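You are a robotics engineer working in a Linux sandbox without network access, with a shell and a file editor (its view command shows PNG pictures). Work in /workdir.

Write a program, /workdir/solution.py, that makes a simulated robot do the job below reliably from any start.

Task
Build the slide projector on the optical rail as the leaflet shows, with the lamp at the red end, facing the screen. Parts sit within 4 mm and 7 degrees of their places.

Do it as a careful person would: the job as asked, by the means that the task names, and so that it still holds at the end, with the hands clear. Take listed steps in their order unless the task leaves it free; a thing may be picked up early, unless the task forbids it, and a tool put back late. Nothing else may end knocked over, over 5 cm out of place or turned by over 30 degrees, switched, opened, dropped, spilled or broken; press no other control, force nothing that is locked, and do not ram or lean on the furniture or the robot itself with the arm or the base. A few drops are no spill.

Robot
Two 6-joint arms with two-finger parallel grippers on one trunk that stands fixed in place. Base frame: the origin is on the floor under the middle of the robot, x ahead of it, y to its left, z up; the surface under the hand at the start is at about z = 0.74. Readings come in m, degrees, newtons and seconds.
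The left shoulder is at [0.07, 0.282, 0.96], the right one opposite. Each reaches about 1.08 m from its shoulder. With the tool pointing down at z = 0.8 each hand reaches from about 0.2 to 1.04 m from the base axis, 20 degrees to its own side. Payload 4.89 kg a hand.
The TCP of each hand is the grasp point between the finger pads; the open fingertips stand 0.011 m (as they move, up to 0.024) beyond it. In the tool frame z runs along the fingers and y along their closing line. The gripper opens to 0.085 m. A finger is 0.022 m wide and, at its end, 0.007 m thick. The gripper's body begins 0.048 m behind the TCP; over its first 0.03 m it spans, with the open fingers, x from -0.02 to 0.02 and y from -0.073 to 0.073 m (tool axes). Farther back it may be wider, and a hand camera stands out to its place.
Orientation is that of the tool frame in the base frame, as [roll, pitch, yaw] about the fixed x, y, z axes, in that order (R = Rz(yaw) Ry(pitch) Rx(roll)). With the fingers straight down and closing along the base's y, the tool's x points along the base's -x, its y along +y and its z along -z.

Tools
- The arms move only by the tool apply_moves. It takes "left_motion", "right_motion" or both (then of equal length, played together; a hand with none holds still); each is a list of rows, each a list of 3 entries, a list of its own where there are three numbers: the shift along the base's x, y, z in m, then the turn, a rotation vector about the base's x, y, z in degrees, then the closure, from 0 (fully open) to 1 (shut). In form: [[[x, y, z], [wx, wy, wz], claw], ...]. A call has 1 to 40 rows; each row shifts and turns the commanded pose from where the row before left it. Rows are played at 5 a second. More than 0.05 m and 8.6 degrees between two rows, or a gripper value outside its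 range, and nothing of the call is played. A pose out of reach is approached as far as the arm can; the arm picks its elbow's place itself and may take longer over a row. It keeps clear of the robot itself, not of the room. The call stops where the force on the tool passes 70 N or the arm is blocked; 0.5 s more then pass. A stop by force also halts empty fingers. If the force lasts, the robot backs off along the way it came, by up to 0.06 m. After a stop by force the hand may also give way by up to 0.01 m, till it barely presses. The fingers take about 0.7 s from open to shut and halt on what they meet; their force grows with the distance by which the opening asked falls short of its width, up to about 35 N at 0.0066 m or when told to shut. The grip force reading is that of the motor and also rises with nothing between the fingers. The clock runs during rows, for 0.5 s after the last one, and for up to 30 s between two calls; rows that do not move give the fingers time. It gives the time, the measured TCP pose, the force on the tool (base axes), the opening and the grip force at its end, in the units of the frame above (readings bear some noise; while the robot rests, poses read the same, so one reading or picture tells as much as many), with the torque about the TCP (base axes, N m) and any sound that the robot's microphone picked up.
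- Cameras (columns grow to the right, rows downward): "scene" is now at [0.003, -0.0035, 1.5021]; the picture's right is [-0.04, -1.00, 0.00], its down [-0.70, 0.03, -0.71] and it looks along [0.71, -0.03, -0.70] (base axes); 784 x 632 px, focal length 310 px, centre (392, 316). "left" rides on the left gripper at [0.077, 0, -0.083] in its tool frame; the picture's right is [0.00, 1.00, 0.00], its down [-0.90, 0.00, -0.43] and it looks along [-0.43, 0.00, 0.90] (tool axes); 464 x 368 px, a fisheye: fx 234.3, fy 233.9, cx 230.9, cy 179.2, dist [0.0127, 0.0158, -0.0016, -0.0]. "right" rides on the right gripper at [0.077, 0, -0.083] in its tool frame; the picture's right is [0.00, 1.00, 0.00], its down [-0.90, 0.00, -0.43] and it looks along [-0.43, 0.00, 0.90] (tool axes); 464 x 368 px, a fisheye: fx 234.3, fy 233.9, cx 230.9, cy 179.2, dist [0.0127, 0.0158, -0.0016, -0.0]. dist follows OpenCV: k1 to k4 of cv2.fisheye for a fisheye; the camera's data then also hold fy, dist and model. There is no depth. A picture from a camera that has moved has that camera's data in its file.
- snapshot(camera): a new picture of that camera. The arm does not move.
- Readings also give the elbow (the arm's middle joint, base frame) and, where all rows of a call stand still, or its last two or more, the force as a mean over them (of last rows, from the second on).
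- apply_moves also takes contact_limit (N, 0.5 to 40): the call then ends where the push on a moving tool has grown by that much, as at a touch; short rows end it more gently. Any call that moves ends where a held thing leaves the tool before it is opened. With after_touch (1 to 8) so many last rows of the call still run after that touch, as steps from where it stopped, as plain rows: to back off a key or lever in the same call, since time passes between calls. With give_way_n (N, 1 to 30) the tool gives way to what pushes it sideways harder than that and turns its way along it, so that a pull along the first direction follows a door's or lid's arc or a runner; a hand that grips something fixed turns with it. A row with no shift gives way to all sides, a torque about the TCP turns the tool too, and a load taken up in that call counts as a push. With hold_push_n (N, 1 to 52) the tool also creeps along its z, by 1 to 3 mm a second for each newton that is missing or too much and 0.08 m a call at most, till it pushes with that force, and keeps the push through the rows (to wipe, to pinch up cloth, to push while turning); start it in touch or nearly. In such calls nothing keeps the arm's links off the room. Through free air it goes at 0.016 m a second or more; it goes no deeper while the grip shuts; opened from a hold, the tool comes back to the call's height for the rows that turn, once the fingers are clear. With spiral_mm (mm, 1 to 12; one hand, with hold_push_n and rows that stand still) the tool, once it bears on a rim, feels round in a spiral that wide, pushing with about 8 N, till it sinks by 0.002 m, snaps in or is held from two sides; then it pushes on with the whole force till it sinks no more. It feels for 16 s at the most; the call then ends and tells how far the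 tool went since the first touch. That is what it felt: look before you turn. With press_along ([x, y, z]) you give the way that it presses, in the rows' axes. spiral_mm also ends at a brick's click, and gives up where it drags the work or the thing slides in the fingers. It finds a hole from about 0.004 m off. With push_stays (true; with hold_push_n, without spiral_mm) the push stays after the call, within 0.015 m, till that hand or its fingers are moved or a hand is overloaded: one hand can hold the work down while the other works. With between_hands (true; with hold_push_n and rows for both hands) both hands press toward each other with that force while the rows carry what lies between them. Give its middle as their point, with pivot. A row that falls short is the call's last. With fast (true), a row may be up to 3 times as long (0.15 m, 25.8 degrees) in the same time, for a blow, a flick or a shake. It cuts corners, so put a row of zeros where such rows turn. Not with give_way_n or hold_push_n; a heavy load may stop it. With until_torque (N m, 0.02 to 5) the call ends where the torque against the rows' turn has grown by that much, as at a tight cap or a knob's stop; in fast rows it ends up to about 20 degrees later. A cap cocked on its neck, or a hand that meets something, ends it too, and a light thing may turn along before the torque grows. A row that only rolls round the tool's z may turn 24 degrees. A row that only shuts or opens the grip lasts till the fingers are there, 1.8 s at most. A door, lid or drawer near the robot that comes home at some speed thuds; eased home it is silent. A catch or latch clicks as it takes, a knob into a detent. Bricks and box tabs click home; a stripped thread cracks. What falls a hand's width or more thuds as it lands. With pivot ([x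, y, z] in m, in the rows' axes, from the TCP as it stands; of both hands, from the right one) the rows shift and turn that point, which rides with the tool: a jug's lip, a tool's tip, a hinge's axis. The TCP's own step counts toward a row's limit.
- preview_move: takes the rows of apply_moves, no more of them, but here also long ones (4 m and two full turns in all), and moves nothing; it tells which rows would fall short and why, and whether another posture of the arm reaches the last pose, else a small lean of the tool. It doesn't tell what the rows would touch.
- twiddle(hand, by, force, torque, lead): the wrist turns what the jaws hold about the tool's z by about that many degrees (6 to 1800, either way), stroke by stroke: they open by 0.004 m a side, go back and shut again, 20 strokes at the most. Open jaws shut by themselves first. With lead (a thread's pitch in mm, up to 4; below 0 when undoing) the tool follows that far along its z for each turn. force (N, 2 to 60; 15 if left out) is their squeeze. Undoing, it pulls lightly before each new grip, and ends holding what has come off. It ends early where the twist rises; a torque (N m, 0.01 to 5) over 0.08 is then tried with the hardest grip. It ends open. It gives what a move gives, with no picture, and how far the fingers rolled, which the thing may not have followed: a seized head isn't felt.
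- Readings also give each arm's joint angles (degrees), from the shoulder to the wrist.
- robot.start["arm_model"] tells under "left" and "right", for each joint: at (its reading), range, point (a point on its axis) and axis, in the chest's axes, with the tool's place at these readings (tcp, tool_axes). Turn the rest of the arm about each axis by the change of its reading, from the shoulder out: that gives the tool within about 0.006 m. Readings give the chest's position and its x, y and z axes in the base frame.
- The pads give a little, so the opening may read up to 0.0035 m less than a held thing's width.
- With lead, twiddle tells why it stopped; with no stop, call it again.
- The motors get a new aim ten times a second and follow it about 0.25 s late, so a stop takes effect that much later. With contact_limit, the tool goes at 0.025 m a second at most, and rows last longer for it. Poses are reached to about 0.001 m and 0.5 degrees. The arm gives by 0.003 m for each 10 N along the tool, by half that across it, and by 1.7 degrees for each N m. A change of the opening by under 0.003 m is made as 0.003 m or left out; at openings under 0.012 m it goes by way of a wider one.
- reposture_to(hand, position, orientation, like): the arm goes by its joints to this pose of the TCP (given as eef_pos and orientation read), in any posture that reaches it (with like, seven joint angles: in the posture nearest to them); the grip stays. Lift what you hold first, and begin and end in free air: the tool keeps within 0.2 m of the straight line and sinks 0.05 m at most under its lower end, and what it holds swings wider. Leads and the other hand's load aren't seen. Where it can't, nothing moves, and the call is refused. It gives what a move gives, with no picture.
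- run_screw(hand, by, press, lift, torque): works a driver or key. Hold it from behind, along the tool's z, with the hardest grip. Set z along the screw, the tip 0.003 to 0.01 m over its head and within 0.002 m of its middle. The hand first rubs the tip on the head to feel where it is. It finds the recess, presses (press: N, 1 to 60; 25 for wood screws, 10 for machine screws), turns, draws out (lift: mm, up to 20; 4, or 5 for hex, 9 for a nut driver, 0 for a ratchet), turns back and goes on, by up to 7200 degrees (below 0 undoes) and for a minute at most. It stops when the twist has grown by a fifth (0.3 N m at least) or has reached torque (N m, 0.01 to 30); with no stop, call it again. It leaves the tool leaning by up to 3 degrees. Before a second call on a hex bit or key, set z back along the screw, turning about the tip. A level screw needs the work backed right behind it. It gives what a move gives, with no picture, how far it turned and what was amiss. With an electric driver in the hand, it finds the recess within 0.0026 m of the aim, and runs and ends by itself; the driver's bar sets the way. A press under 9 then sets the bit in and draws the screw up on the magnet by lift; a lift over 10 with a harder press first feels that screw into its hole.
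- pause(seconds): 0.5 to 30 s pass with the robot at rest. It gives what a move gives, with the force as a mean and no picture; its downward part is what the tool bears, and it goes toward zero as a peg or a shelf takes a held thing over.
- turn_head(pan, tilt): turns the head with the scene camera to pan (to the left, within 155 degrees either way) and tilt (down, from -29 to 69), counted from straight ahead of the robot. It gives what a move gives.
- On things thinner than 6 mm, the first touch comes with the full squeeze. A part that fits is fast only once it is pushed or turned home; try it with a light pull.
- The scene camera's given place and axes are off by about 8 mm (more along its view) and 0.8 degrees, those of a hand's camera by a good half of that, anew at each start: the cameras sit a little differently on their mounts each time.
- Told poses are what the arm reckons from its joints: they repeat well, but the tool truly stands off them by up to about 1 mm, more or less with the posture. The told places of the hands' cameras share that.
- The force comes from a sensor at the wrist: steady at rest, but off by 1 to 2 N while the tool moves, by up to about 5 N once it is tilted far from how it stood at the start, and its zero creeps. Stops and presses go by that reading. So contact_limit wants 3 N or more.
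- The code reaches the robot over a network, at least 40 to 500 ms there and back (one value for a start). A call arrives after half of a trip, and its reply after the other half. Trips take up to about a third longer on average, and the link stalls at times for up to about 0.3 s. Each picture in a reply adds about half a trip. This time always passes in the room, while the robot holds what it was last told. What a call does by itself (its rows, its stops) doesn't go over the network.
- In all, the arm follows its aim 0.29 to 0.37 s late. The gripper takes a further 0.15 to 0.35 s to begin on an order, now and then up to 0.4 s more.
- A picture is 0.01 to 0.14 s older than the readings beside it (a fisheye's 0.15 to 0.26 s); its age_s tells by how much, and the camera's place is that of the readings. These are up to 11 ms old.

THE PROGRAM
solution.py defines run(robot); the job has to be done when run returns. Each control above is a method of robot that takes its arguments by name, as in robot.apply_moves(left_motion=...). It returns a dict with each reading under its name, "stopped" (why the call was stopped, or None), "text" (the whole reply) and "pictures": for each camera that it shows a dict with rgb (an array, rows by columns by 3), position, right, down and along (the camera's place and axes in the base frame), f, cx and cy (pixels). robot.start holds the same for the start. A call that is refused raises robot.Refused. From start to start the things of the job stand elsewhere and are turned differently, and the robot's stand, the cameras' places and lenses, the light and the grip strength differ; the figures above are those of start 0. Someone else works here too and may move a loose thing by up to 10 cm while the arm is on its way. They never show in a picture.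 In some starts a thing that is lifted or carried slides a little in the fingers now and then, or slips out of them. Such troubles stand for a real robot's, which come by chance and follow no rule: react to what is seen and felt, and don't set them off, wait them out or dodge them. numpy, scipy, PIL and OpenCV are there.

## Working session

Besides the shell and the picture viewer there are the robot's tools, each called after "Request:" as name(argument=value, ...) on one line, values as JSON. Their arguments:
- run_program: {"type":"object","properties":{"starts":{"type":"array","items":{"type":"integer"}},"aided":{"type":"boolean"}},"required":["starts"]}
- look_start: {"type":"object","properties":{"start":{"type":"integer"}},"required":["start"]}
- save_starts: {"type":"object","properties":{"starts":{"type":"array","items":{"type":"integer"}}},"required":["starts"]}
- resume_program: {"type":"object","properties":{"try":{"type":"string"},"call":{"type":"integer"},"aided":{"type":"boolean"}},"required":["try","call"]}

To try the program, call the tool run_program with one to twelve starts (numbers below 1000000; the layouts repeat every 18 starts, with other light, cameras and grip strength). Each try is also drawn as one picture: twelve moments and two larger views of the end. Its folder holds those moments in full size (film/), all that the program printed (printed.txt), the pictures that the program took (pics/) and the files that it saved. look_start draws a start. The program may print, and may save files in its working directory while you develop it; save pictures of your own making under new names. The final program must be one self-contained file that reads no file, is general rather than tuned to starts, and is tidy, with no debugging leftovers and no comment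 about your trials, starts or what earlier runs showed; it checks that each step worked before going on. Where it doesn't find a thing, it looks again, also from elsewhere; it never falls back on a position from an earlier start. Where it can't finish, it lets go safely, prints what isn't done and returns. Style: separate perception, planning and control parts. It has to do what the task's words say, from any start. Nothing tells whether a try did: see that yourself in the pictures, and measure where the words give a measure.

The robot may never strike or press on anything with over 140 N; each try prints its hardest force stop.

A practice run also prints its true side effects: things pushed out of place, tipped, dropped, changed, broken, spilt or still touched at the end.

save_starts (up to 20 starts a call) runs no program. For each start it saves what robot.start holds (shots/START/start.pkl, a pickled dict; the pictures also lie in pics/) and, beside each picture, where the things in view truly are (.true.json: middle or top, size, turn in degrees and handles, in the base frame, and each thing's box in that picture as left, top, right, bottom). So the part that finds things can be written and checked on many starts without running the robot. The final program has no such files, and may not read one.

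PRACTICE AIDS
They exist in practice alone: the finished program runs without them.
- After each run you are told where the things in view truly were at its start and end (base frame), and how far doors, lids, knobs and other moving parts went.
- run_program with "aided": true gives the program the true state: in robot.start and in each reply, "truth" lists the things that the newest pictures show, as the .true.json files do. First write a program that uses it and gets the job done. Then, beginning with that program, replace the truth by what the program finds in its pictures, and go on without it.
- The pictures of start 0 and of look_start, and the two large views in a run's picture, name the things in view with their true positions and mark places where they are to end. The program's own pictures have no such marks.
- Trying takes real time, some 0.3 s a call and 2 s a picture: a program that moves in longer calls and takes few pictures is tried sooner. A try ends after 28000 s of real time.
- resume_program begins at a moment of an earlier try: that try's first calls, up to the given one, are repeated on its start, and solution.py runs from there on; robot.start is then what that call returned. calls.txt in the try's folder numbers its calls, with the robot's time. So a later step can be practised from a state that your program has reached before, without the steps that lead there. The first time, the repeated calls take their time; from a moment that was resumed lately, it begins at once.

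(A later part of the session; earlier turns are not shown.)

View /workdir/runs/018_start1014/film.png

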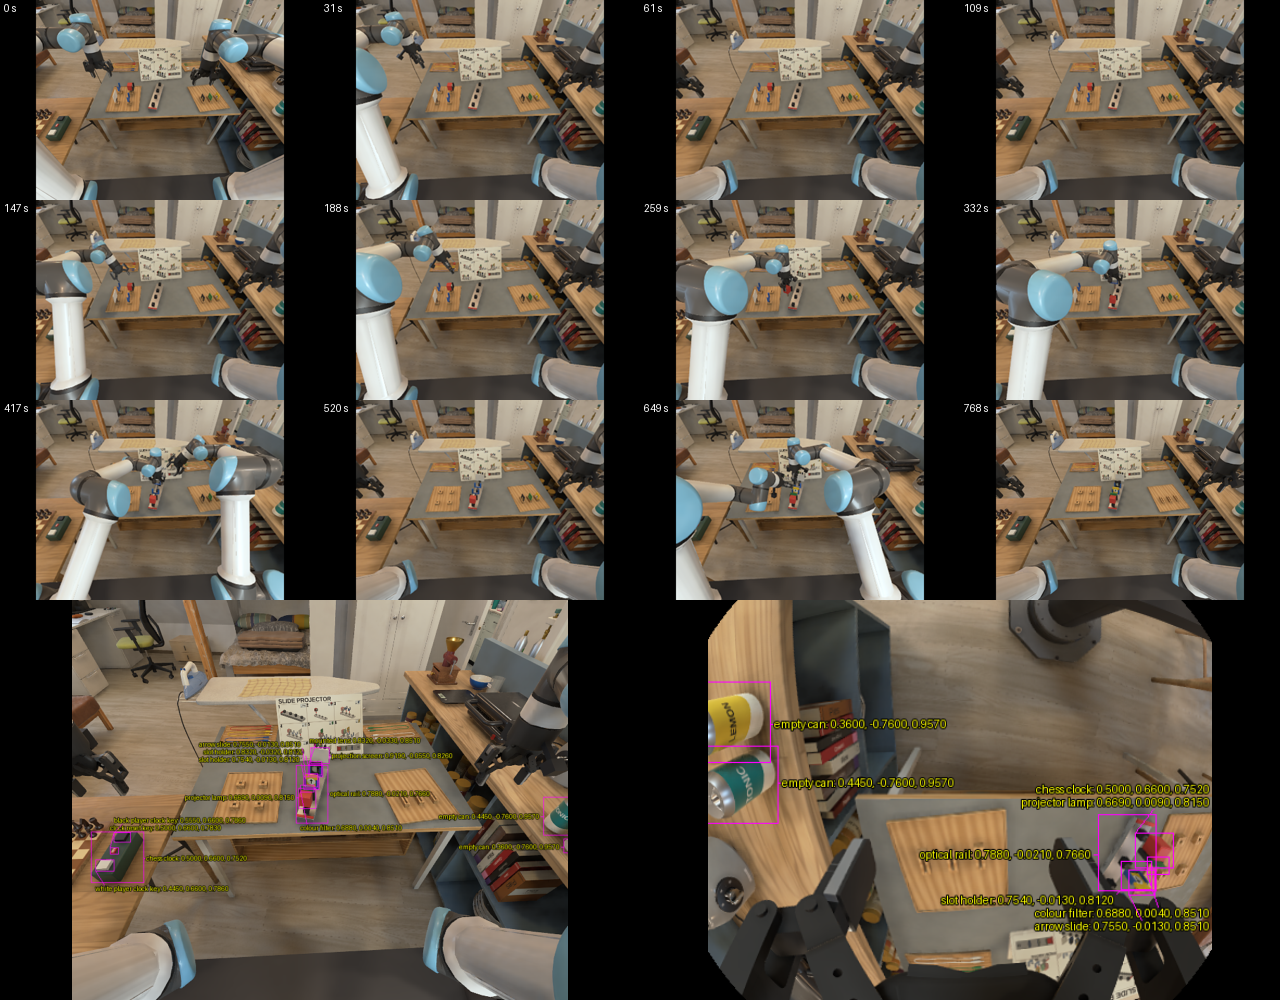

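```bash
cd /workdir && cmp solution.py runs/018_start1014/solution.py && echo same && cat runs/018_start1014/printed.txt
```

```text
same
Setback: the lamp slipped out of the fingers
The projector is built.
```

Request:
run_program(starts=[1017,1018,1019,1021,1022,1023,1024,1025])

```text
start 1017: the program ran to its end; ended at 754 s after 266 calls; force stops 0; side effects: none; picture: runs/019_start1017/film.png
truly, at the start (base frame, m): optical rail middle [0.813, 0.031, 0.766], turned -132.0 degrees; projector lamp middle [0.825, 0.288, 0.796], turned -89.0 degrees; slot holder middle [0.695, 0.288, 0.793], turned -89.0 degrees; slot holder middle [0.824, 0.39, 0.793], turned -89.0 degrees; projection screen middle [0.694, 0.388, 0.807], turned -89.0 degrees; colour filter middle [0.754, -0.297, 0.776], turned -89.0 degrees; arrow slide middle [0.755, -0.362, 0.776], turned -89.0 degrees; mounted lens middle [0.752, -0.232, 0.776], turned -89.0 degrees; optics mount tray middle [0.794, -0.296, 0.751], turned -89.0 degrees; optics post tray middle [0.764, 0.339, 0.753], turned -89.0 degrees
truly, at the end (base frame, m): optical rail middle [0.813, 0.031, 0.766], turned -132.0 degrees; projector lamp middle [0.896, 0.123, 0.815], turned -131.0 degrees; slot holder middle [0.836, 0.057, 0.812], turned 48.0 degrees; slot holder middle [0.783, -0.002, 0.812], turned -132.0 degrees; projection screen middle [0.723, -0.069, 0.826], turned -132.0 degrees; colour filter middle [0.883, 0.108, 0.851], turned 49.0 degrees; arrow slide middle [0.836, 0.057, 0.851], turned 48.0 degrees; mounted lens middle [0.783, -0.002, 0.851], turned -132.0 degrees; empty can middle [0.445, -0.66, 0.957], turned 180.0 degrees; empty can middle [0.36, -0.66, 0.957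], turned 180.0 degrees
truly, parts that move: black player clock key slides from 0 (shut) to 3 (open) mm: -0 at the start, -0 to -0 on the way, -0 at the end; clock reset key slides from 0 (shut) to 3 (open) mm: -0 at the start, -0 to -0 on the way, -0 at the end
The projector is built.

start 1018: the program ran to its end; ended at 722 s after 261 calls; force stops 0; side effects: none; picture: runs/019_start1018/film.png
truly, at the start (base frame, m): optical rail middle [0.854, 0.062, 0.766], turned -23.0 degrees; projector lamp middle [0.926, 0.305, 0.775], turned -62.0 degrees; slot holder middle [0.761, 0.345, 0.793], turned -90.0 degrees; slot holder middle [0.891, 0.445, 0.793], turned -90.0 degrees; projection screen middle [0.761, 0.445, 0.807], turned -90.0 degrees; colour filter middle [0.769, -0.24, 0.776], turned -91.0 degrees; arrow slide middle [0.768, -0.305, 0.776], turned -91.0 degrees; mounted lens middle [0.77, -0.175, 0.776], turned -91.0 degrees; optics post tray middle [0.831, 0.395, 0.753], turned -90.0 degrees; optics mount tray middle [0.809, -0.24, 0.751], turned -91.0 degrees
truly, at the end (base frame, m): optical rail middle [0.854, 0.062, 0.766], turned -23.0 degrees; projector lamp middle [0.74, 0.109, 0.815], turned -22.0 degrees; slot holder middle [0.896, 0.045, 0.812], turned 158.0 degrees; slot holder middle [0.821, 0.075, 0.812], turned 158.0 degrees; projection screen middle [0.979, 0.01, 0.826], turned 157.0 degrees; colour filter middle [0.759, 0.102, 0.851], turned -22.0 degrees; arrow slide middle [0.821, 0.076, 0.851], turned -22.0 degrees; mounted lens middle [0.896, 0.045, 0.851], turned -22.0 degrees; empty can middle [0.41, -0.61, 0.957], turned 180.0 degrees; empty can middle [0.495, -0.61, 0.957], turned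 180.0 degrees
truly, parts that move: sandwich press switch turns from -7 (shut) to 7 (open) degrees: -7 at the start, -7 to -7 on the way, -7 at the end; black player clock key slides from 0 (shut) to 3 (open) mm: -0 at the start, -0 to -0 on the way, -0 at the end; clock reset key slides from 0 (shut) to 3 (open) mm: -0 at the start, -0 to -0 on the way, -0 at the end
The projector is built.

start 1019: the program ran to its end; ended at 914 s after 295 calls; force stops 0; side effects: none; picture: runs/019_start1019/film.png
truly, at the start (base frame, m): optical rail middle [0.77, 0.031, 0.766], turned -14.0 degrees; projector lamp middle [0.834, 0.296, 0.796], turned -93.0 degrees; slot holder middle [0.705, 0.306, 0.793], turned -93.0 degrees; slot holder middle [0.84, 0.398, 0.793], turned -93.0 degrees; projection screen middle [0.71, 0.406, 0.807], turned -93.0 degrees; colour filter middle [0.732, -0.294, 0.776], turned -89.0 degrees; arrow slide middle [0.733, -0.359, 0.776], turned -89.0 degrees; mounted lens middle [0.732, -0.229, 0.776], turned -89.0 degrees; optics mount tray middle [0.772, -0.293, 0.751], turned -89.0 degrees; optics post tray middle [0.777, 0.352, 0.753], turned -93.0 degrees; black player clock key middle [0.555, 0.76, 0.786], slid to -0.0 (shut 0.0, open 0.003); clock reset key middle [0.5, 0.76, 0.783], slid to -0.0 (shut 0.0, open 0.003); chess clock middle [0.5, 0.76, 0.752], turned 180.0 degrees; white player clock key middle [0.445, 0.76, 0.786], slid to -0.0 (shut 0.0, open 0.003)
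truly, at the end (base frame, m): optical rail middle [0.77, 0.031, 0.766], turned -14.0 degrees; projector lamp middle [0.651, 0.06, 0.815], turned -14.0 degrees; slot holder middle [0.736, 0.039, 0.812], turned 166.0 degrees; slot holder middle [0.814, 0.02, 0.812], turned 166.0 degrees; projection screen middle [0.901, -0.002, 0.826], turned 166.0 degrees; colour filter middle [0.67, 0.055, 0.851], turned -14.0 degrees; arrow slide middle [0.736, 0.039, 0.851], turned -14.0 degrees; mounted lens middle [0.814, 0.019, 0.851], turned -13.0 degrees; empty can middle [0.445, -0.66, 0.957], turned 180.0 degrees; empty can middle [0.36, -0.66, 0.957], turned 180.0 degrees
truly, parts that move: black player clock key slides from 0 (shut) to 3 (open) mm: -0 at the start, -0 to -0 on the way, -0 at the end; clock reset key slides from 0 (shut) to 3 (open) mm: -0 at the start, -0 to -0 on the way, -0 at the end; white player clock key slides from 0 (shut) to 3 (open) mm: -0 at the start, -0 to -0 on the way, -0 at the end; sandwich press switch turns from -7 (shut) to 7 (open) degrees: -7 at the start, -7 to -7 on the way, -7 at the end
Setback: the colour filter slipped out of the fingers
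The projector is built.

start 1021: the program ran to its end; ended at 713 s after 263 calls; force stops 0; side effects: none; picture: runs/019_start1021/film.png
truly, at the start (base frame, m): optical rail middle [0.797, -0.079, 0.766], turned 35.0 degrees; projector lamp middle [0.914, 0.216, 0.771], turned 172.0 degrees; slot holder middle [0.705, 0.199, 0.793], turned -90.0 degrees; slot holder middle [0.835, 0.299, 0.793], turned -90.0 degrees; projection screen middle [0.705, 0.299, 0.807], turned -90.0 degrees; colour filter middle [0.731, -0.38, 0.776], turned -94.0 degrees; arrow slide middle [0.727, -0.445, 0.776], turned -94.0 degrees; mounted lens middle [0.735, -0.316, 0.776], turned -94.0 degrees; optics post tray middle [0.775, 0.249, 0.753], turned -90.0 degrees; optics mount tray middle [0.771, -0.383, 0.751], turned -94.0 degrees
truly, at the end (base frame, m): optical rail middle [0.797, -0.079, 0.766], turned 35.0 degrees; projector lamp middle [0.697, -0.15, 0.815], turned 35.0 degrees; slot holder middle [0.769, -0.099, 0.812], turned -145.0 degrees; slot holder middle [0.835, -0.053, 0.812], turned -145.0 degrees; projection screen middle [0.908, -0.001, 0.826], turned -145.0 degrees; colour filter middle [0.713, -0.138, 0.851], turned -145.0 degrees; arrow slide middle [0.769, -0.099, 0.851], turned -145.0 degrees; mounted lens middle [0.834, -0.053, 0.851], turned -145.0 degrees; empty can middle [0.445, -0.76, 0.957], turned 180.0 degrees; empty can middle [0.36, -0.76, 0.957], turned 180.0 degrees; white player clock key middle [0.445, 0.66, 0.786], slid to -0.0 (shut 0.0, open 0.003); clock reset key middle [0.5, 0.66, 0.783], slid to -0.0 (shut 0.0, open 0.003); black player clock key middle [0.555, 0.66, 0.786], slid to -0.0 (shut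 0.0, open 0.003); chess clock middle [0.5, 0.66, 0.752], turned 180.0 degrees
truly, parts that move: white player clock key slides from 0 (shut) to 3 (open) mm: -0 at the start, -0 to -0 on the way, -0 at the end; clock reset key slides from 0 (shut) to 3 (open) mm: -0 at the start, -0 to -0 on the way, -0 at the end; black player clock key slides from 0 (shut) to 3 (open) mm: -0 at the start, -0 to -0 on the way, -0 at the end; sandwich press switch turns from -7 (shut) to 7 (open) degrees: -7 at the start, -7 to -7 on the way, -7 at the end
The projector is built.

start 1022: the program ran to its end; ended at 700 s after 256 calls; force stops 0; side effects: none; picture: runs/019_start1022/film.png
truly, at the start (base frame, m): optical rail middle [0.786, 0.066, 0.766], turned -21.0 degrees; projector lamp middle [0.85, 0.321, 0.796], turned -89.0 degrees; slot holder middle [0.72, 0.321, 0.793], turned -89.0 degrees; slot holder middle [0.848, 0.423, 0.793], turned -89.0 degrees; projection screen middle [0.718, 0.421, 0.807], turned -89.0 degrees; colour filter middle [0.735, -0.245, 0.776], turned -89.0 degrees; arrow slide middle [0.736, -0.31, 0.776], turned -89.0 degrees; mounted lens middle [0.734, -0.18, 0.776], turned -89.0 degrees; optics post tray middle [0.789, 0.372, 0.753], turned -89.0 degrees; optics mount tray middle [0.775, -0.244, 0.751], turned -89.0 degrees
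truly, at the end (base frame, m): optical rail middle [0.786, 0.066, 0.766], turned -21.0 degrees; projector lamp middle [0.671, 0.11, 0.815], turned -23.0 degrees; slot holder middle [0.753, 0.079, 0.812], turned 159.0 degrees; slot holder middle [0.828, 0.05, 0.812], turned 159.0 degrees; projection screen middle [0.912, 0.017, 0.826], turned 159.0 degrees; colour filter middle [0.69, 0.102, 0.851], turned -24.0 degrees; arrow slide middle [0.753, 0.079, 0.851], turned -21.0 degrees; mounted lens middle [0.828, 0.051, 0.851], turned -21.0 degrees; empty can middle [0.445, -0.61, 0.957], turned 180.0 degrees; empty can middle [0.36, -0.61, 0.957], turned 180.0 degrees
truly, parts that move: sandwich press switch turns from -7 (shut) to 7 (open) degrees: -7 at the start, -7 to -7 on the way, -7 at the end; black player clock key slides from 0 (shut) to 3 (open) mm: -0 at the start, -0 to -0 on the way, -0 at the end
The projector is built.

start 1023: the program ran to its end; ended at 717 s after 261 calls; force stops 0; side effects: none; picture: runs/019_start1023/film.png
truly, at the start (base frame, m): optical rail middle [0.801, 0.08, 0.766], turned -3.0 degrees; projector lamp middle [0.841, 0.352, 0.796], turned -94.0 degrees; slot holder middle [0.711, 0.363, 0.793], turned -94.0 degrees; slot holder middle [0.848, 0.454, 0.793], turned -94.0 degrees; projection screen middle [0.718, 0.463, 0.807], turned -94.0 degrees; colour filter middle [0.744, -0.23, 0.776], turned -91.0 degrees; arrow slide middle [0.743, -0.295, 0.776], turned -91.0 degrees; mounted lens middle [0.745, -0.165, 0.776], turned -91.0 degrees; optics post tray middle [0.785, 0.408, 0.753], turned -94.0 degrees; black player clock key middle [0.555, 0.81, 0.786], slid to -0.0 (shut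 0.0, open 0.003); clock reset key middle [0.5, 0.81, 0.783], slid to -0.0 (shut 0.0, open 0.003); optics mount tray middle [0.784, -0.231, 0.751], turned -91.0 degrees; chess clock middle [0.5, 0.81, 0.752], turned 180.0 degrees; white player clock key middle [0.445, 0.81, 0.786], slid to -0.0 (shut 0.0, open 0.003)
truly, at the end (base frame, m): optical rail middle [0.801, 0.08, 0.766], turned -3.0 degrees; projector lamp middle [0.678, 0.086, 0.815], turned -3.0 degrees; slot holder middle [0.766, 0.082, 0.812], turned 177.0 degrees; slot holder middle [0.846, 0.077, 0.812], turned 177.0 degrees; projection screen middle [0.936, 0.072, 0.826], turned 177.0 degrees; colour filter middle [0.698, 0.085, 0.851], turned -3.0 degrees; arrow slide middle [0.767, 0.082, 0.851], turned -3.0 degrees; mounted lens middle [0.847, 0.076, 0.851], turned 177.0 degrees; empty can middle [0.445, -0.61, 0.957], turned 180.0 degrees; empty can middle [0.36, -0.61, 0.957], turned 180.0 degrees
truly, parts that move: black player clock key slides from 0 (shut) to 3 (open) mm: -0 at the start, -0 to -0 on the way, -0 at the end; clock reset key slides from 0 (shut) to 3 (open) mm: -0 at the start, -0 to -0 on the way, -0 at the end; white player clock key slides from 0 (shut) to 3 (open) mm: -0 at the start, -0 to -0 on the way, -0 at the end; sandwich press switch turns from -7 (shut) to 7 (open) degrees: -7 at the start, -7 to -7 on the way, -7 at the end
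The projector is built.

start 1024: the program ran to its end; ended at 784 s after 288 calls; force stops 0; side effects: none; picture: runs/019_start1024/film.png
truly, at the start (base frame, m): optical rail middle [0.816, 0.02, 0.766], turned 164.0 degrees; projector lamp middle [0.832, 0.326, 0.796], turned -93.0 degrees; slot holder middle [0.702, 0.336, 0.793], turned -93.0 degrees; slot holder middle [0.837, 0.428, 0.793], turned -93.0 degrees; projection screen middle [0.708, 0.435, 0.807], turned -93.0 degrees; colour filter middle [0.74, -0.298, 0.776], turned -90.0 degrees; arrow slide middle [0.74, -0.363, 0.776], turned -90.0 degrees; mounted lens middle [0.74, -0.233, 0.776], turned -90.0 degrees; optics post tray middle [0.775, 0.382, 0.753], turned -93.0 degrees; black player clock key middle [0.555, 0.76, 0.786], slid to -0.0 (shut 0.0, open 0.003); clock reset key middle [0.5, 0.76, 0.783], slid to -0.0 (shut 0.0, open 0.003); optics mount tray middle [0.78, -0.298, 0.751], turned -90.0 degrees; chess clock middle [0.5, 0.76, 0.752], turned 180.0 degrees; white player clock key middle [0.445, 0.76, 0.786], slid to -0.0 (shut 0.0, open 0.003)
truly, at the end (base frame, m): optical rail middle [0.816, 0.02, 0.766], turned 164.0 degrees; projector lamp middle [0.935, -0.015, 0.815], turned 164.0 degrees; slot holder middle [0.85, 0.01, 0.812], turned 164.0 degrees; slot holder middle [0.773, 0.033, 0.812], turned 164.0 degrees; projection screen middle [0.687, 0.058, 0.826], turned 164.0 degrees; colour filter middle [0.915, -0.009, 0.851], turned -17.0 degrees; arrow slide middle [0.85, 0.01, 0.851], turned -16.0 degrees; mounted lens middle [0.773, 0.034, 0.851], turned -16.0 degrees; empty can middle [0.445, -0.66, 0.957], turned 180.0 degrees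; empty can middle [0.36, -0.66, 0.957], turned 180.0 degrees
truly, parts that move: black player clock key slides from 0 (shut) to 3 (open) mm: -0 at the start, -0 to -0 on the way, -0 at the end; clock reset key slides from 0 (shut) to 3 (open) mm: -0 at the start, -0 to -0 on the way, -0 at the end; white player clock key slides from 0 (shut) to 3 (open) mm: -0 at the start, -0 to -0 on the way, -0 at the end; sandwich press switch turns from -7 (shut) to 7 (open) degrees: -7 at the start, -7 to -7 on the way, -7 at the end
Setback: the lamp slipped out of the fingers
The projector is built.

start 1025: the program ran to its end; ended at 762 s after 275 calls; force stops 0; side effects: none; picture: runs/019_start1025/film.png
truly, at the start (base frame, m): optical rail middle [0.79, 0.078, 0.766], turned -113.0 degrees; projector lamp middle [0.933, 0.289, 0.775], turned -62.0 degrees; slot holder middle [0.767, 0.342, 0.793], turned -89.0 degrees; slot holder middle [0.896, 0.443, 0.793], turned -89.0 degrees; projection screen middle [0.766, 0.442, 0.807], turned -89.0 degrees; colour filter middle [0.794, -0.249, 0.776], turned -92.0 degrees; arrow slide middle [0.792, -0.314, 0.776], turned -92.0 degrees; mounted lens middle [0.795, -0.184, 0.776], turned -92.0 degrees; optics post tray middle [0.837, 0.393, 0.753], turned -89.0 degrees; optics mount tray middle [0.834, -0.25, 0.751], turned -92.0 degrees
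truly, at the end (base frame, m): optical rail middle [0.79, 0.078, 0.766], turned -113.0 degrees; projector lamp middle [0.839, 0.191, 0.815], turned -113.0 degrees; slot holder middle [0.772, 0.037, 0.812], turned -114.0 degrees; slot holder middle [0.804, 0.11, 0.812], turned -113.0 degrees; projection screen middle [0.736, -0.046, 0.826], turned -114.0 degrees; colour filter middle [0.832, 0.173, 0.851], turned 67.0 degrees; arrow slide middle [0.804, 0.11, 0.851], turned 67.0 degrees; mounted lens middle [0.772, 0.036, 0.851], turned -114.0 degrees; empty can middle [0.41, -0.61, 0.957], turned 180.0 degrees; empty can middle [0.495, -0.61, 0.957], turned 180.0 degrees
truly, parts that move: sandwich press switch turns from -7 (shut) to 7 (open) degrees: -7 at the start, -7 to -7 on the way, -7 at the end; black player clock key slides from 0 (shut) to 3 (open) mm: -0 at the start, -0 to -0 on the way, -0 at the end; clock reset key slides from 0 (shut) to 3 (open) mm: -0 at the start, -0 to -0 on the way, -0 at the end
The projector is built.
```

```bash
cd /workdir && cat > /tmp/meas.py <<'E'
import numpy as np
D={
1017:((.813,.031,-132),[(.896,.123,-131),(.836,.057,48),(.783,-.002,-132),(.723,-.069,-132),(.883,.108,49),(.836,.057,48),(.783,-.002,-132)]),
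1018:((.854,.062,-23),[(.74,.109,-22),(.821,.075,158),(.896,.045,158),(.979,.01,157),(.759,.102,-22),(.821,.076,-22),(.896,.045,-22)]),
1019:((.77,.031,-14),[(.651,.06,-14),(.736,.039,166),(.814,.02,166),(.901,-.002,166),(.67,.055,-14),(.736,.039,-14),(.814,.019,-13)]),
1021:((.797,-.079,35),[(.697,-.15,35),(.769,-.099,-145),(.835,-.053,-145),(.908,-.001,-145),(.713,-.138,-145),(.769,-.099,-145),(.834,-.053,-145)]),
1022:((.786,.066,-21),[(.671,.11,-23),(.753,.079,159),(.828,.05,159),(.912,.017,159),(.69,.102,-24),(.753,.079,-21),(.828,.051,-21)]),
1023:((.801,.08,-3),[(.678,.086,-3),(.766,.082,177),(.846,.077,177),(.936,.072,177),(.698,.085,-3),(.767,.082,-3),(.847,.076,177)]),
1024:((.816,.02,164),[(.935,-.015,164),(.85,.01,164),(.773,.033,164),(.687,.058,164),(.915,-.009,-17),(.85,.01,-16),(.773,.034,-16)]),
1025:((.79,.078,-113),[(.839,.191,-113),(.804,.11,-113),(.772,.037,-114),(.736,-.046,-114),(.832,.173,67),(.804,.11,67),(.772,.036,-114)]),
}
print('       '+''.join(f'{n:>17}' for n in 'lamp holder1 holder2 screen filter slide lens'.split()))
for s,(r,ps) in D.items():
    a=np.radians(r[2]);u=np.array([np.cos(a),np.sin(a)]);v=np.array([-u[1],u[0]])
    o=''
    for i,p in enumerate(ps):
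        d=np.array(p[:2])-r[:2]; m=360 if i==0 else 180
        o+=f'{d@u*1e3:8.1f}{d@v*1e3:5.1f}{(p[2]-r[2]+m/2)%m-m/2:4.0f}'
    print(s,' ',o)
E
python3 /tmp/meas.py; ls dev src; cat dev/build.sh; ls v | wc -l
```

```text
                    lamp          holder1          holder2           screen           filter            slide             lens
1017     -123.9  0.1   1   -34.7 -0.3   0    44.6 -0.2   0   134.5  0.0   0  -104.1  0.5   1   -34.7 -0.3   0    44.6 -0.2   0
1018     -123.3 -1.3   1   -35.5 -0.9   1    45.3  0.8   1   135.4  1.0   0  -103.1 -0.3   1   -35.8 -0.0   1    45.3  0.8   1
1019     -122.5 -0.7   0   -34.9 -0.5   0    45.4 -0.0   0   135.1 -0.3   0  -102.8 -0.9   0   -34.9 -0.5   0    45.6 -1.0   1
1021     -122.6 -0.8   0   -34.4 -0.3   0    46.0 -0.5   0   135.7  0.2   0  -102.6 -0.1   0   -34.4 -0.3   0    45.2  0.1   0
1022     -123.1 -0.1  -2   -35.5  0.3   0    44.9  0.1   0   135.2 -0.6   0  -102.5 -0.8  -3   -35.5  0.3   0    44.6  1.0   0
1023     -123.1 -0.4   0   -35.1  0.2   0    45.1 -0.6   0   135.2 -0.9   0  -103.1 -0.4   0   -34.1  0.2   0    46.1 -1.6   0
1024     -124.0  0.8   0   -35.4  0.2   0    44.9 -0.6   0   134.5 -1.0   0  -103.2  0.6  -1   -35.4  0.2   0    45.2 -1.6   0
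1025     -123.2  1.0   0   -34.9  0.4   0    44.8 -0.5  -1   135.2 -1.3  -1  -103.9  1.5   0   -34.9  0.4   0    45.7 -0.2  -1
dev:
at.py
b.sh
base.py
bench.py
build.sh
cols.py
dims.py
e1.py
e2.py
e3.py
ed.py
final.py
held.py
hook.py
kin0.py
lg.sh
mkbench.py
mont.py
ortho.py
par.sh
plan_test.py
search_test.py
sum.py
tray_test.py
util.py
why.py

src:
00_head.py
10_models.py
20_vision.py
25_search.py
30_planning.py
40_control.py
50_job.py
#!/bin/sh
cd /workdir; (cat src/*.py dev/hook.py; echo "DROP = ${1:-0}"; echo "SHIFT = ${2:-0}") > solution.py; python3 -c "import ast;ast.parse(open('solution.py').read())"
8
```

View /workdir/runs/019_start1019/film.png

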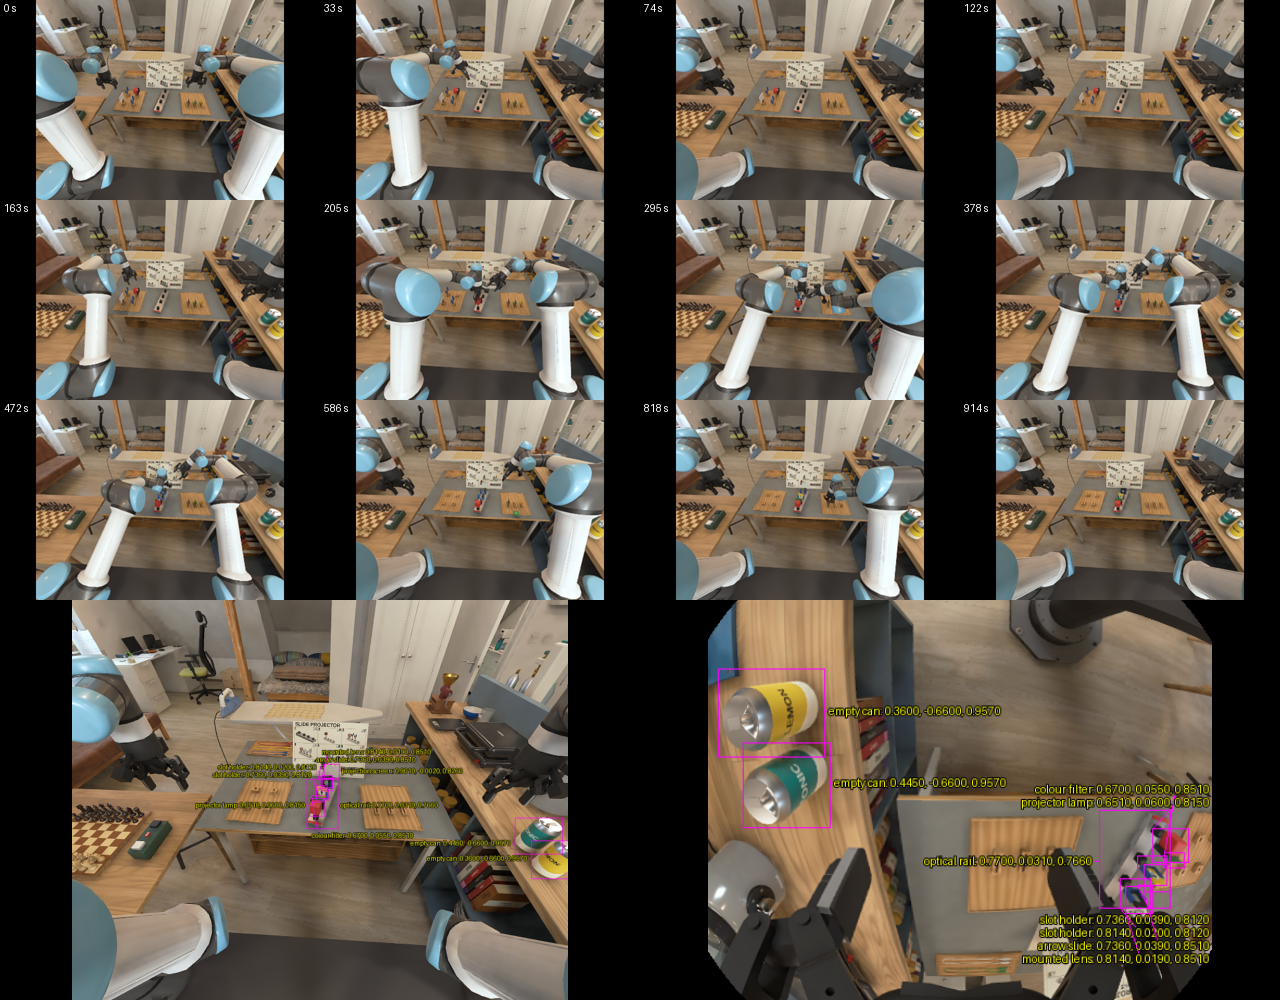

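```bash
cd /workdir && cp solution.py dev/final_018.py && tail -2 runs/017_start135/solution.py && cat dev/hook.py && ls runs | grep 017 && for d in runs/017_*; do echo $d; grep -a -E "Setback|built|Not done|not done" $d/printed.txt | cut -c1-150 | head -14; done
```

```text
DROP = 0.012
SHIFT = 0.08


# ---- development recorder
import pickle as _pk, time as _tm, traceback as _tb
np.set_printoptions(precision=4, suppress=True, linewidth=170)
class _Rec:
    def __init__(s, robot):
        s._r = robot; s.start = robot.start; s.Refused = robot.Refused; s.log = [('start', {}, robot.start)]
    def __getattr__(s, name):
        def call(**kw):
            _state()
            r = _maybe_drop(s._r, name, kw) or getattr(s._r, name)(**kw); s.log.append((name, kw, r))
            if r.get('stopped') or 'reach' in r['text'] or 'sound' in r['text'].lower():
                log('   ', name, 'stopped:', [l for l in r['text'].split('\n') if not l.startswith(('left', 'right', 'chest', 'head', 'time'))])
            return r
        return call
_NAMES = {'rail': 'optical rail', 'lamp': 'projector lamp', 'first holder': 'slot holder', 'second holder': 'slot holder', 'screen': 'projection screen', 'colour filter': 'colour filter', 'arrow slide': 'arrow slide', 'lens': 'mounted lens'}
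_LOG = []
def log(*a): _LOG.append(f'#{len(REC.log) - 1} ' + ' '.join(str(x) for x in a))
def check(world, thing, tag):
    for n, kw, r in REC.log[::-1][:40]:
        if n == 'snapshot':
            T = [t for t in r.get('truth', []) if t['name'] == _NAMES.get(thing.name)]
            if T:
                t = min(T, key=lambda t: np.linalg.norm(world.middle_of(thing) - t['centre'])); P = world.pose_of(thing)
                return log('      err', tag, thing.name, ((world.middle_of(thing) - t['centre']) * 1000).round(1), 'yaw', round(np.degrees(np.arctan2(P[1, 0], P[0, 0])), 1), t['yaw'], 'tilt', round(np.degrees(np.arccos(min(1, P[2, 2]))), 1), t['tilt'])
_ST = []
_init = Job.__init__
def _new(s, robot):
    global JOB
    _init(s, robot); JOB = s
Job.__init__ = _new
def _state():
    w = JOB.world
    _ST.append(dict(things={n: (t.pose, t.hand, t.width) for n, t in w.things.items()}, trays=[t.pose for t in w.trays], bench=w.bench, tools=dict(w.tools), open=dict(w.openings), cams={h: (c.mount, list(c.greys)) for h, c in JOB.control.cameras.items()}))
_run = run
def run(robot):
    global REC
    REC = rec = _Rec(robot); t = _tm.process_time()
    try: _run(rec)
    except Exception: print(_tb.format_exc())
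    finally:
        print('calls', len(rec.log), 'pics', sum(l[0] == 'snapshot' for l in rec.log), 'cpu', round(_tm.process_time() - t), 'time', [l[2]['time'] for l in rec.log if 'time' in l[2]][-1])
        open('log.txt', 'w').write('\n'.join(_LOG) + '\n')
        _state(); _pk.dump(_ST, open('states.pkl', 'wb'))
        b = _pk.dumps(rec.log)
        for i in range(0, len(b), 35000000): open(f'rec.{i // 35000000}', 'wb').write(b[i:i + 35000000])

_DROPS = []
def _maybe_drop(robot, name, kw):
    if not DROP or name != 'apply_moves' or len(_DROPS) >= 4: return None
    h = 'left' if 'left_motion' in kw else 'right'; rows = kw[h + '_motion']; held = JOB.world.held(h); rng = np.random.default_rng()
    if not held or len(rows) < 7 or rng.uniform() > DROP * len(rows) or _DROPS.count(held[0].name) >= 1: return None
    k = rng.integers(1, len(rows) - 3); c = float(max(0, 1 - (held[0].width + .014) / .085)); _DROPS.append(held[0].name)
    z = [[0, 0, 0], [0, 0, 0]]
    robot.apply_moves(**{**kw, h + '_motion': (rows[:k] + [r[:2] + [c] for r in rows[k:k + 3]] + [z + [c]] * 3)[:40]})
    r = robot.apply_moves(**{h + '_motion': [z + [1.0]] * 4}); log('INJECT', held[0].name, r[h + '_eef_pos'], r[h + '_opening'])
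    r = dict(r); r['stopped'] = f'({h} hand): the held thing left the tool' if r[h + '_opening'] < .001 else 'injected'
    return r

_SHIFTS = []
def _shift(things, about):
    rng = np.random.default_rng(); d = turn(Z, rng.uniform(0, 360)) @ X * rng.uniform(.015, .1)
    T = pose(about + d, turn(Z, rng.uniform(-8, 8))) @ pose(-about)
    for t in things: t.pose = T @ t.pose
    _SHIFTS.append(1); log('INJECT shift', [t.name for t in things], d)
_pick = Job.pick
def _pick2(s, step):
    w = s.world; t = w.things[step.part]; rng = np.random.default_rng()
    if SHIFT and len(_SHIFTS) < 4 and rng.uniform() < (SHIFT / 2 if stands_of([t]) else .6): _shift([t], w.middle_of(t))
    _pick(s, step)
    if SHIFT and len(_SHIFTS) < 4 and rng.uniform() < (.7 if step.part == 'lamp' else SHIFT):
        _shift([w.things['rail']] + [w.things[d.part] for d in w.done], w.middle_of(w.things['rail']))
Job.pick = _pick2
017_start127
017_start128
017_start129
017_start134
017_start135
017_start138
017_start139
017_start143
019_start1017
runs/017_start127
Setback: the lamp is no longer where it was
Setback: the lamp is no longer where it was
Setback: the lamp is no longer where it was
Setback: the lamp is no longer where it was
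Setback: the second holder slipped out of the fingers
Setback: the screen slipped out of the fingers
Setback: the colour filter slipped out of the fingers
Setback: the lamp is no longer where it was
Setback: the colour filter had to be put down
Setback: the first holder is no longer where it was
Setback: the first holder is no longer where it was
Setback: the first holder is no longer where it was
Setback: the lamp had to be put down
Setback: the first holder is no longer where it was
runs/017_start128
Setback: the first holder slipped out of the fingers
Setback: the second holder slipped out of the fingers
Setback: the screen slipped out of the fingers
Setback: the rail is no longer where it was
Setback: the colour filter slipped out of the fingers
Setback: the colour filter is no longer where it was
The projector is built.
runs/017_start129
Setback: the rail is no longer where it was
Setback: the lamp is no longer where it was
Setback: the lamp is no longer where it was
Setback: the lamp is no longer where it was
Setback: the arrow slide slipped out of the fingers
Setback: the lens slipped out of the fingers
The projector is built.
runs/017_start134
Setback: the lamp slipped out of the fingers
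Setback: the rail is no longer where it was
Setback: the first holder slipped out of the fingers
Setback: the left arm has no free way
Setback: the left arm has no free way
Setback: the left arm has no free way
Setback: the left arm has no free way
Setback: the left arm has no free way
Setback: the left arm has no free way
Setback: the left arm has no free way
Setback: the left arm has no free way
Setback: the left arm has no free way
Setback: the left arm has no free way
Setback: the left arm has no free way
runs/017_start135
Setback: the rail is no longer where it was
Setback: the rail is no longer where it was
Setback: the first holder is no longer where it was
Setback: the second holder slipped out of the fingers
Setback: the colour filter slipped out of the fingers
Setback: the colour filter is no longer where it was
Setback: the colour filter lay where no grip leads it to its seat
Setback: the colour filter lay where no grip leads it to its seat
The projector is built.
runs/017_start138
Setback: the lamp slipped out of the fingers
Setback: the rail is no longer where it was
Setback: the first holder slipped out of the fingers
Setback: the first holder is no longer where it was
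Setback: the first holder is no longer where it was
Setback: the second holder slipped out of the fingers
Setback: the colour filter slipped out of the fingers
The projector is built.
runs/017_start139
Setback: the lamp is no longer where it was
Setback: the lamp is no longer where it was
Setback: the lamp is no longer where it was
Setback: the lamp is no longer where it was
Setback: the right arm stopped on its way: stopped in row 6 (right hand): the force on the tool changed by as much as was asked; the commanded pose no
Setback: the screen slipped out of the fingers
Setback: the screen is not where it seemed to be
Setback: the colour filter slipped out of the fingers
The projector is built.
runs/017_start143
Setback: the lamp is no longer where it was
Setback: the lamp is no longer where it was
Setback: the lamp slipped out of the fingers
Setback: the lamp is no longer where it was
Setback: the screen slipped out of the fingers
Setback: the screen slipped out of the fingers
Setback: the colour filter slipped out of the fingers
The projector is built.
```

```bash
cd /workdir && cat src/50_job.py | head -420
```

```text
# ======================================================================================
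# Job
# ======================================================================================

STANDING = trust((0.01, 0.01, 0.002), (1, 1, 10))
ANYHOW = trust(0.01, 15)
SEEN = 0.6              # share of an outline that has to be found
SURE = 0.8              # share above which no other pose needs to be tried
# Where the left camera looks (x, y), its azimuth, elevation and range; the right one is mirrored.
FIRST_SWEEP = ((0.82, 0.33, 0, 50, 0.42), (1.0, 0.03, -8, 33, 0.56), (0.83, 0.33, 55, 55, 0.4),
               (0.86, 0.04, -60, 52, 0.4), (0.85, 0.3, -45, 65, 0.42))
SECOND_SWEEP = ((0.75, 0.4, 20, 80, 0.42), (1.0, 0.35, 25, 45, 0.45), (0.72, 0.1, -20, 80, 0.38),
                (0.98, 0.1, -35, 50, 0.4))


class Lookout:
    """Moves the cameras to where they can tell where things are."""

    def __init__(self, world, planner, control):
        self.world, self.planner, self.control = world, planner, control

    # ---- the whole table

    def sweep(self, stations):
        views = []
        self.control.withdraw()
        for hand in HANDS:
            for x, y, azimuth, elevation, distance in () if self.world.held(hand) else stations:
                target = np.array([x, y * SIDE[hand], TABLE_Z + 0.02])
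                if self.take_viewpoint(hand, [looking_at(target, azimuth * SIDE[hand], elevation, distance)]):
                    views.append(self.control.look(hand))
            self.control.park(hand)
        if not views:
            raise Setback("no camera can get over the table")
        return views

    def first_survey(self):
        """Find the kit, and learn on it how the cameras sit on their mounts."""
        world, views = self.world, self.sweep(FIRST_SWEEP)
        for thing in world.things.values():
            thing.pose = None
            others = world.known() + stands_of(world.known())
            guesses = guesses_on_table(thing, views, others, world.search_area(), thing.shape.upright[None])
            thing.pose = levelled(thing) if best_fit(thing, guesses, STANDING, views, others) > 0.5 else None
        fit(dict.fromkeys(world.kit(), STANDING), views, world.known() + stands_of(world.kit()), calibrate=True)
        self.survey(views)
        for name in ("rail", *(step.part for step in STEPS)):
            self.require(world.things[name])
        world.mark_bench()
        for hand in HANDS:
            views += self.circle(hand, [world.things["rail"]], 3)
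        support = fit(dict.fromkeys(world.kit(), trust(5 * MM, 3)), views, world.known(), calibrate=True)
        log('calibrated', [c.mount[:3, 3] / MM for c in self.control.cameras.values()], [round(share_found(s), 2) for s in support.values()])
        for t in world.kit(): check(world, t, 'first')

    def survey(self, views=None):
        """Check all resting things in a sweep over the table, and search for those that are not in place."""
        views = views or self.sweep(FIRST_SWEEP)
        if self.take_stock(views, SURE):
            self.take_stock(views + self.sweep(SECOND_SWEEP), SEEN)

    def take_stock(self, views, needed):
        """Bring the places of the resting things up to date. Returns those that are still missing."""
        world, rail = self.world, self.world.things["rail"]
        placed, rail_before = world.resting(), rail.pose
        for thing in placed:
            self.confirm(thing, views, trust(3 * MM, 3))
        for thing in misplaced(placed, views, world.known() + stands_of(placed), SEEN + 0.05):
            thing.pose = None
        if rail.pose is None or apart(rail.pose, rail_before)[0] > 5 * MM:
            for step in world.done:
                world.things[step.part].pose = None
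        for thing in (world.things["leaflet"], rail):
            if thing.pose is None:
                self.search(thing, views, [world.search_area()], 0.5)
        for step in STEPS:
            thing = world.things[step.part]
            if thing.pose is None and world.things[step.base].pose is not None:
                thing.pose = world.seat_of(step)
                if not self.confirm(thing, views, trust(2 * MM, 3)):
                    thing.pose = None
        for step in STEPS:
            thing = world.things[step.part]
            if thing.pose is None:
                near = [] if thing.lost_at is None else [area_round(thing.lost_at)]
                self.search(thing, views, [*near, world.search_area()], needed)
            if world.misfit(step)[0] > 6 * MM:
                world.done.discard(step)
        for tray in world.trays:
            tray.pose = tray_under(tray, world.kit(), views) if tray.pose is None else levelled(tray)
        return [thing for thing in world.things.values() if thing.pose is None]

    def search(self, thing, views, areas, needed):
        """Find the thing in the views, in one area after the other: upright, or else lying flat, or else anyhow."""
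        shape, others = thing.shape, [t for t in self.world.resting() if t is not thing]
        others += stands_of(others)
        upright, share = shape.upright[None], 0
        for area, rests in itertools.product(areas, [upright, lying_poses(shape), None] if shape.stand else [upright]):
            guesses = [] if thing.pose is None else [thing.pose]
            guesses += list(guesses_on_table(thing, views, others, area, rests))
            share = best_fit(thing, guesses, STANDING if rests is upright else ANYHOW, views, others)
            if rests is not upright:
                share = best_fit(thing, tumbled(thing), ANYHOW, views, others)
            if share >= SURE:
                break
        log('search', thing.name, share)
        check(self.world, thing, 'search')
        if share < needed:
            thing.pose = None

    @staticmethod
    def require(thing):
        if thing.pose is None:
            raise Setback(f"the {thing.name} is not to be seen")

    # ---- single things

    def confirm(self, thing, views, information, needed=SEEN):
        """Refine the thing's pose if the views show it there."""
        before = thing.pose
        support = fit({thing: information}, views, self.world.known() + stands_of([thing]))[thing]
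        log('confirm', thing.name, support.sum(0), round(share_found(support), 2), np.round(np.array(apart(before, thing.pose)) * [1000, 1], 1))
        if share_found(support) < needed:
            thing.pose = before
        return thing.pose is not before

    def take_viewpoint(self, hand, tools):
        for tool in [*tools[:12:4], *tools[12::16]]:
            path = self.planner.route(hand, tool)
            if path is not None:
                self.control.follow(hand, path)
                return True
        return False

    def marks_on(self, things):
        return np.vstack([carry(self.world.pose_of(thing), thing.shape.points[::3]) for thing in things])

    def circle(self, hand, things, count):
        """Close views of the things from different sides."""
        self.control.park(OTHER[hand])
        self.control.open_fully(hand)
        views = []
        for _ in range(count):
            tools = self.planner.viewpoints(hand, self.marks_on(things), [v.eye for v in views], ignoring=things)
            if self.take_viewpoint(hand, tools):
                views.append(self.control.look(hand))
        return views

    def inspect(self, thing):
        """Measure a resting thing from near by."""
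        self.require(thing)
        hand = "left" if self.world.middle_of(thing)[1] > 0 else "right"
        views = self.circle(hand, [thing], 2 if stands_of([thing]) else 3)
        if not views:
            raise Setback(f"no camera gets near the {thing.name}")
        if not self.confirm(thing, views, trust(3 * MM, 4), SURE):
            expected = self.world.middle_of(thing)
            self.search(thing, views, [area_round(expected)], SEEN)
            if thing.pose is None or np.linalg.norm(self.world.middle_of(thing) - expected) > 0.02:
                raise Setback(f"the {thing.name} is not where it seemed to be")
        if thing.shape.stand is MOUNT_STAND:
            thing.pose = right_way_up(thing, views)
        check(self.world, thing, 'inspect')

    def watch(self, thing, marks, next_tools=()):
        """Bring the free hand's camera to where it sees the marks from another side than the holding hand's."""
        tools, observer = [self.world.tools[thing.hand], *next_tools], OTHER[thing.hand]
        own_eye = (tools[0] @ CAMERA_ON_TOOL)[:3, 3]
        self.take_viewpoint(observer, self.planner.viewpoints(observer, marks, [own_eye], tools))

    def measure_held(self, thing, bases=()):
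        """Measure with both cameras how the thing sits in the fingers, and the things that it has to meet."""
        views, before = [self.control.look(hand) for hand in HANDS], thing.pose
        between_pads = trust((5 * MM, MM, 5 * MM), (1.5, 10, 1.5), thing.pose[:3, :3].T)
        if best_fit(thing, [before], between_pads, views, self.world.resting()) < SURE:
            thing.pose = before
            if best_fit(thing, [before, *guesses_in_hand(thing, views)], between_pads, views,
                        self.world.resting()) < SEEN:
                thing.pose = before
                raise Setback(f"the {thing.name} is not seen well in the fingers")
        for base in bases:
            if not self.confirm(base, views, trust(1.5 * MM, 1)):
                raise Setback(f"the {base.name} is no longer where it was")
        support = fit({thing: between_pads, **dict.fromkeys(bases, trust(MM, 1))}, views, self.world.known(), 3)
        log('held', thing.name, {t.name: s.astype(int).tolist() for t, s in support.items()}, np.round(difference(inverse(before), inverse(thing.pose)) * np.repeat([1000, 57.3], 3), 1))
        for t in support: check(self.world, t, 'held')

    def check_assembly(self):
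        """Measure all parts on the rail from both sides. Returns whether each sits in its seat."""
        world, kit = self.world, self.world.kit()
        views = [view for hand in HANDS for view in self.circle(hand, kit, 2)]
        support = fit(dict.fromkeys(kit, trust(MM, 1)), views, world.known(), 4)
        for step in STEPS:
            log('final', step.part, np.round(np.array(world.misfit(step)) * [1000, 1], 1), support[world.things[step.part]].sum(0))
            if world.judge(step) and share_found(support[world.things[step.part]]) < 0.5:
                world.done.discard(step)
        return len(world.done) == len(STEPS)


class Job:
    SETBACKS_PER_STEP = 12
    SETBACKS_PER_GRIP = 3

    def __init__(self, robot):
        self.world = World(robot.start)
        self.planner = Planner(self.world)
        self.control = Control(robot, self.world, self.planner)
        self.lookout = Lookout(self.world, self.planner, self.control)
        self.failed_grips = {step: [] for step in STEPS}

    def run(self):
        for hand in HANDS:
            tool = self.world.tools[hand]
            with suppress(Setback):
                self.control.straight(hand, raised(tool, rest_pose(hand)[2, 3] - tool[2, 3]), 0.025)
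        checked = self.assemble()
        self.clear_hands()
        missing = [step.part for step in STEPS if step not in self.world.done]
        if missing:
            print("Not done, not in place:", ", ".join(missing))
        else:
            print("The projector is built." if checked else "Not done: the last check of the projector.")

    def assemble(self):
        """Take the steps in order. After a setback, look over the table again before going on."""
        setbacks, with_this_grip, look_round = Counter(), 0, self.lookout.first_survey
        while max(setbacks.values(), default=0) < self.SETBACKS_PER_STEP:
            try:
                if look_round:
                    look_round()
                    look_round = None
                step = self.next_step()
                log('=====', step and step.part)
                if step:
                    self.carry_out(step, start_over=with_this_grip >= self.SETBACKS_PER_GRIP)
                    with_this_grip = 0
                elif self.lookout.check_assembly():
                    return True
                else:
                    raise Setback("the last check found a part out of its seat")
            except Setback as setback:
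                print("Setback:", setback)
                log('SETBACK', setback)
                setbacks[self.next_step()] += 1
                with_this_grip = with_this_grip + 1 if self.world.held(*HANDS) else 0
                look_round = look_round or self.lookout.survey
        return False

    def next_step(self):
        waiting = [step for step in STEPS if step not in self.world.done]
        return waiting[0] if waiting else None

    def clear_hands(self):
        for thing in self.world.held(*HANDS):
            self.control.withdraw()
            with suppress(Setback):
                self.control.lay_down(thing)
        self.control.withdraw()

    def carry_out(self, step, start_over):
        world, thing = self.world, self.world.things[step.part]
        for held in world.held(*HANDS):
            if start_over or held is not thing:
                self.control.lay_down(held)
                raise Setback(f"the {held.name} had to be put down")
        self.lookout.require(world.things[step.base])
        if thing.hand:
            self.lookout.watch(thing, self.lookout.marks_on([thing]))
            self.lookout.measure_held(thing)
        else:
            self.lookout.inspect(thing)
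            if world.judge(step):
                return
            self.pick(step)
        for _ in range(4):
            seat = self.planner.seat_for(step)
            if seat is None:
                self.hand_over(step)
            elif self.insert(step, seat):
                return
        raise Setback(f"the {thing.name} does not get to its seat")

    def take(self, step, hand, grip):
        """From the backed-off pose, take a last look at the part, close in and pinch it."""
        thing, view = self.world.things[step.part], self.control.look(hand)
        if misplaced([thing], [view], self.world.known()):
            raise Setback(f"the {thing.name} is no longer where it was")
        self.lookout.confirm(thing, [view], trust(0.7 * MM, 0.7))
        place = self.world.pose_of(thing)
        bottom = carry(place, thing.shape.points)[:, 2].min()
        flush = bottom < TRAY_Z + 3 * MM and tip_height(place @ grip.tool, grip.width) < bottom + 2.5 * MM
        if not self.control.pinch(hand, place @ grip.tool, grip.width, flush):
            self.failed_grips[step].append(grip.tool)
            raise Setback(f"the fingers did not close on the {thing.name} as they should")
        thing.pose, thing.hand, thing.width = inverse(self.world.tools[hand]) @ place, hand, grip.width

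    def pick(self, step):
        thing, control = self.world.things[step.part], self.control
        choice = self.planner.next_grip(step, self.failed_grips[step])
        if choice is None:
            self.draw_out(thing)
            raise Setback(f"the {thing.name} lay where no grip leads it to its seat")
        hand, grip = choice
        log('grip', hand, grip.width, grip.tool[:3, 2], grip.tool[:3, 3], grip.cost)
        control.park(OTHER[hand])
        control.set_opening(hand, opening_for(grip.width))
        control.approach(hand, backed(thing.pose @ grip.tool))
        self.take(step, hand, grip)
        control.straight(hand, raised(self.world.tools[hand], LIFT), 5 * MM)

    def draw_out(self, thing):
        """Draw a thing that lies on the table to where the fingers can get at it."""
        self.control.withdraw()
        plan = None if stands_of([thing]) else self.planner.drag(thing)
        log('drag', plan and (plan[0], plan[1][:3, 2], plan[2]))
        if plan:
            self.control.drag(*plan)

    def hand_over(self, step):
        thing, control = self.world.things[step.part], self.control
        giver, width = thing.hand, thing.width
        choice = self.planner.next_grip(step, self.failed_grips[step])
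        if choice is None:
            raise Setback(f"the other hand finds no grip on the {thing.name}")
        taker, grip = choice
        log('grip', taker, grip.width, grip.tool[:3, 2], grip.tool[:3, 3], grip.cost)
        _, place = self.planner.meeting(thing, {giver: self.planner.present_grip(thing)[0], taker: grip})
        control.park(taker)
        control.travel(giver, place @ inverse(thing.pose))
        self.lookout.watch(thing, self.lookout.marks_on([thing]))
        self.lookout.measure_held(thing)
        if len(self.planner.partners(grip, self.planner.present_grip(thing), 0)):
            control.set_opening(taker, opening_for(grip.width))
            control.travel(taker, backed(self.world.pose_of(thing) @ grip.tool))
            self.take(step, taker, grip)
            control.let_go(giver, width)
            control.park(giver)

    def insert(self, step, seat):
        """Bring the held part over its seat and push it home. Returns False if it is still in the hand."""
        world, control = self.world, self.control
        thing, base = world.things[step.part], world.things[step.base]
        hand, observer, depth = thing.hand, OTHER[thing.hand], step.depth * MM
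        on_base = inverse(base.pose) @ seat

        def tool_at(height):
            return base.pose @ on_base @ pose(Z * height) @ inverse(thing.pose)

        def height_left():
            return difference(base.pose @ on_base, world.pose_of(thing))[2]

        control.park(observer)
        control.approach(hand, tool_at(depth + HOVER))
        mouth = carry(seat, lattice((-0.012, 0.012), np.linspace(-0.02, 0.02, 5), [depth]))
        self.lookout.watch(thing, np.vstack([self.lookout.marks_on([thing]), mouth]), [tool_at(0), backed(tool_at(0))])
        for height in (depth + 7 * MM, depth + 4 * MM):
            self.lookout.measure_held(thing, [base])
            if self.planner.seat_for(step) is None:
                return False
            control.straight(hand, tool_at(height), 4 * MM)
        for force in (6, 14):
            stopped = control.straight(hand, tool_at(-4 * MM), 2 * MM, contact_limit=force)
            log('insert', bool(stopped), difference(base.pose @ on_base, world.pose_of(thing)) * np.repeat([1000, 57.3], 3), control.reply[f'{hand}_force'])
            if not MM < height_left() < depth - 6 * MM:
                break
        if height_left() > depth / 2:
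            control.straight(hand, raised(world.tools[hand], depth + HOVER - height_left()), 5 * MM)
            return False
        thing.pose, thing.hand = world.pose_of(thing), None
        control.let_go(hand, thing.width)
        if not (self.lookout.confirm(thing, [control.look(h) for h in HANDS], trust(MM, 1)) and world.judge(step)):
            control.withdraw()
            self.lookout.inspect(thing)
        log('seated', world.misfit(step))
        check(world, thing, 'seated')
        if not world.judge(step):
            raise Setback(f"the {thing.name} does not sit in its seat")
        control.withdraw()
        return True


def run(robot):
    Job(robot).run()
```

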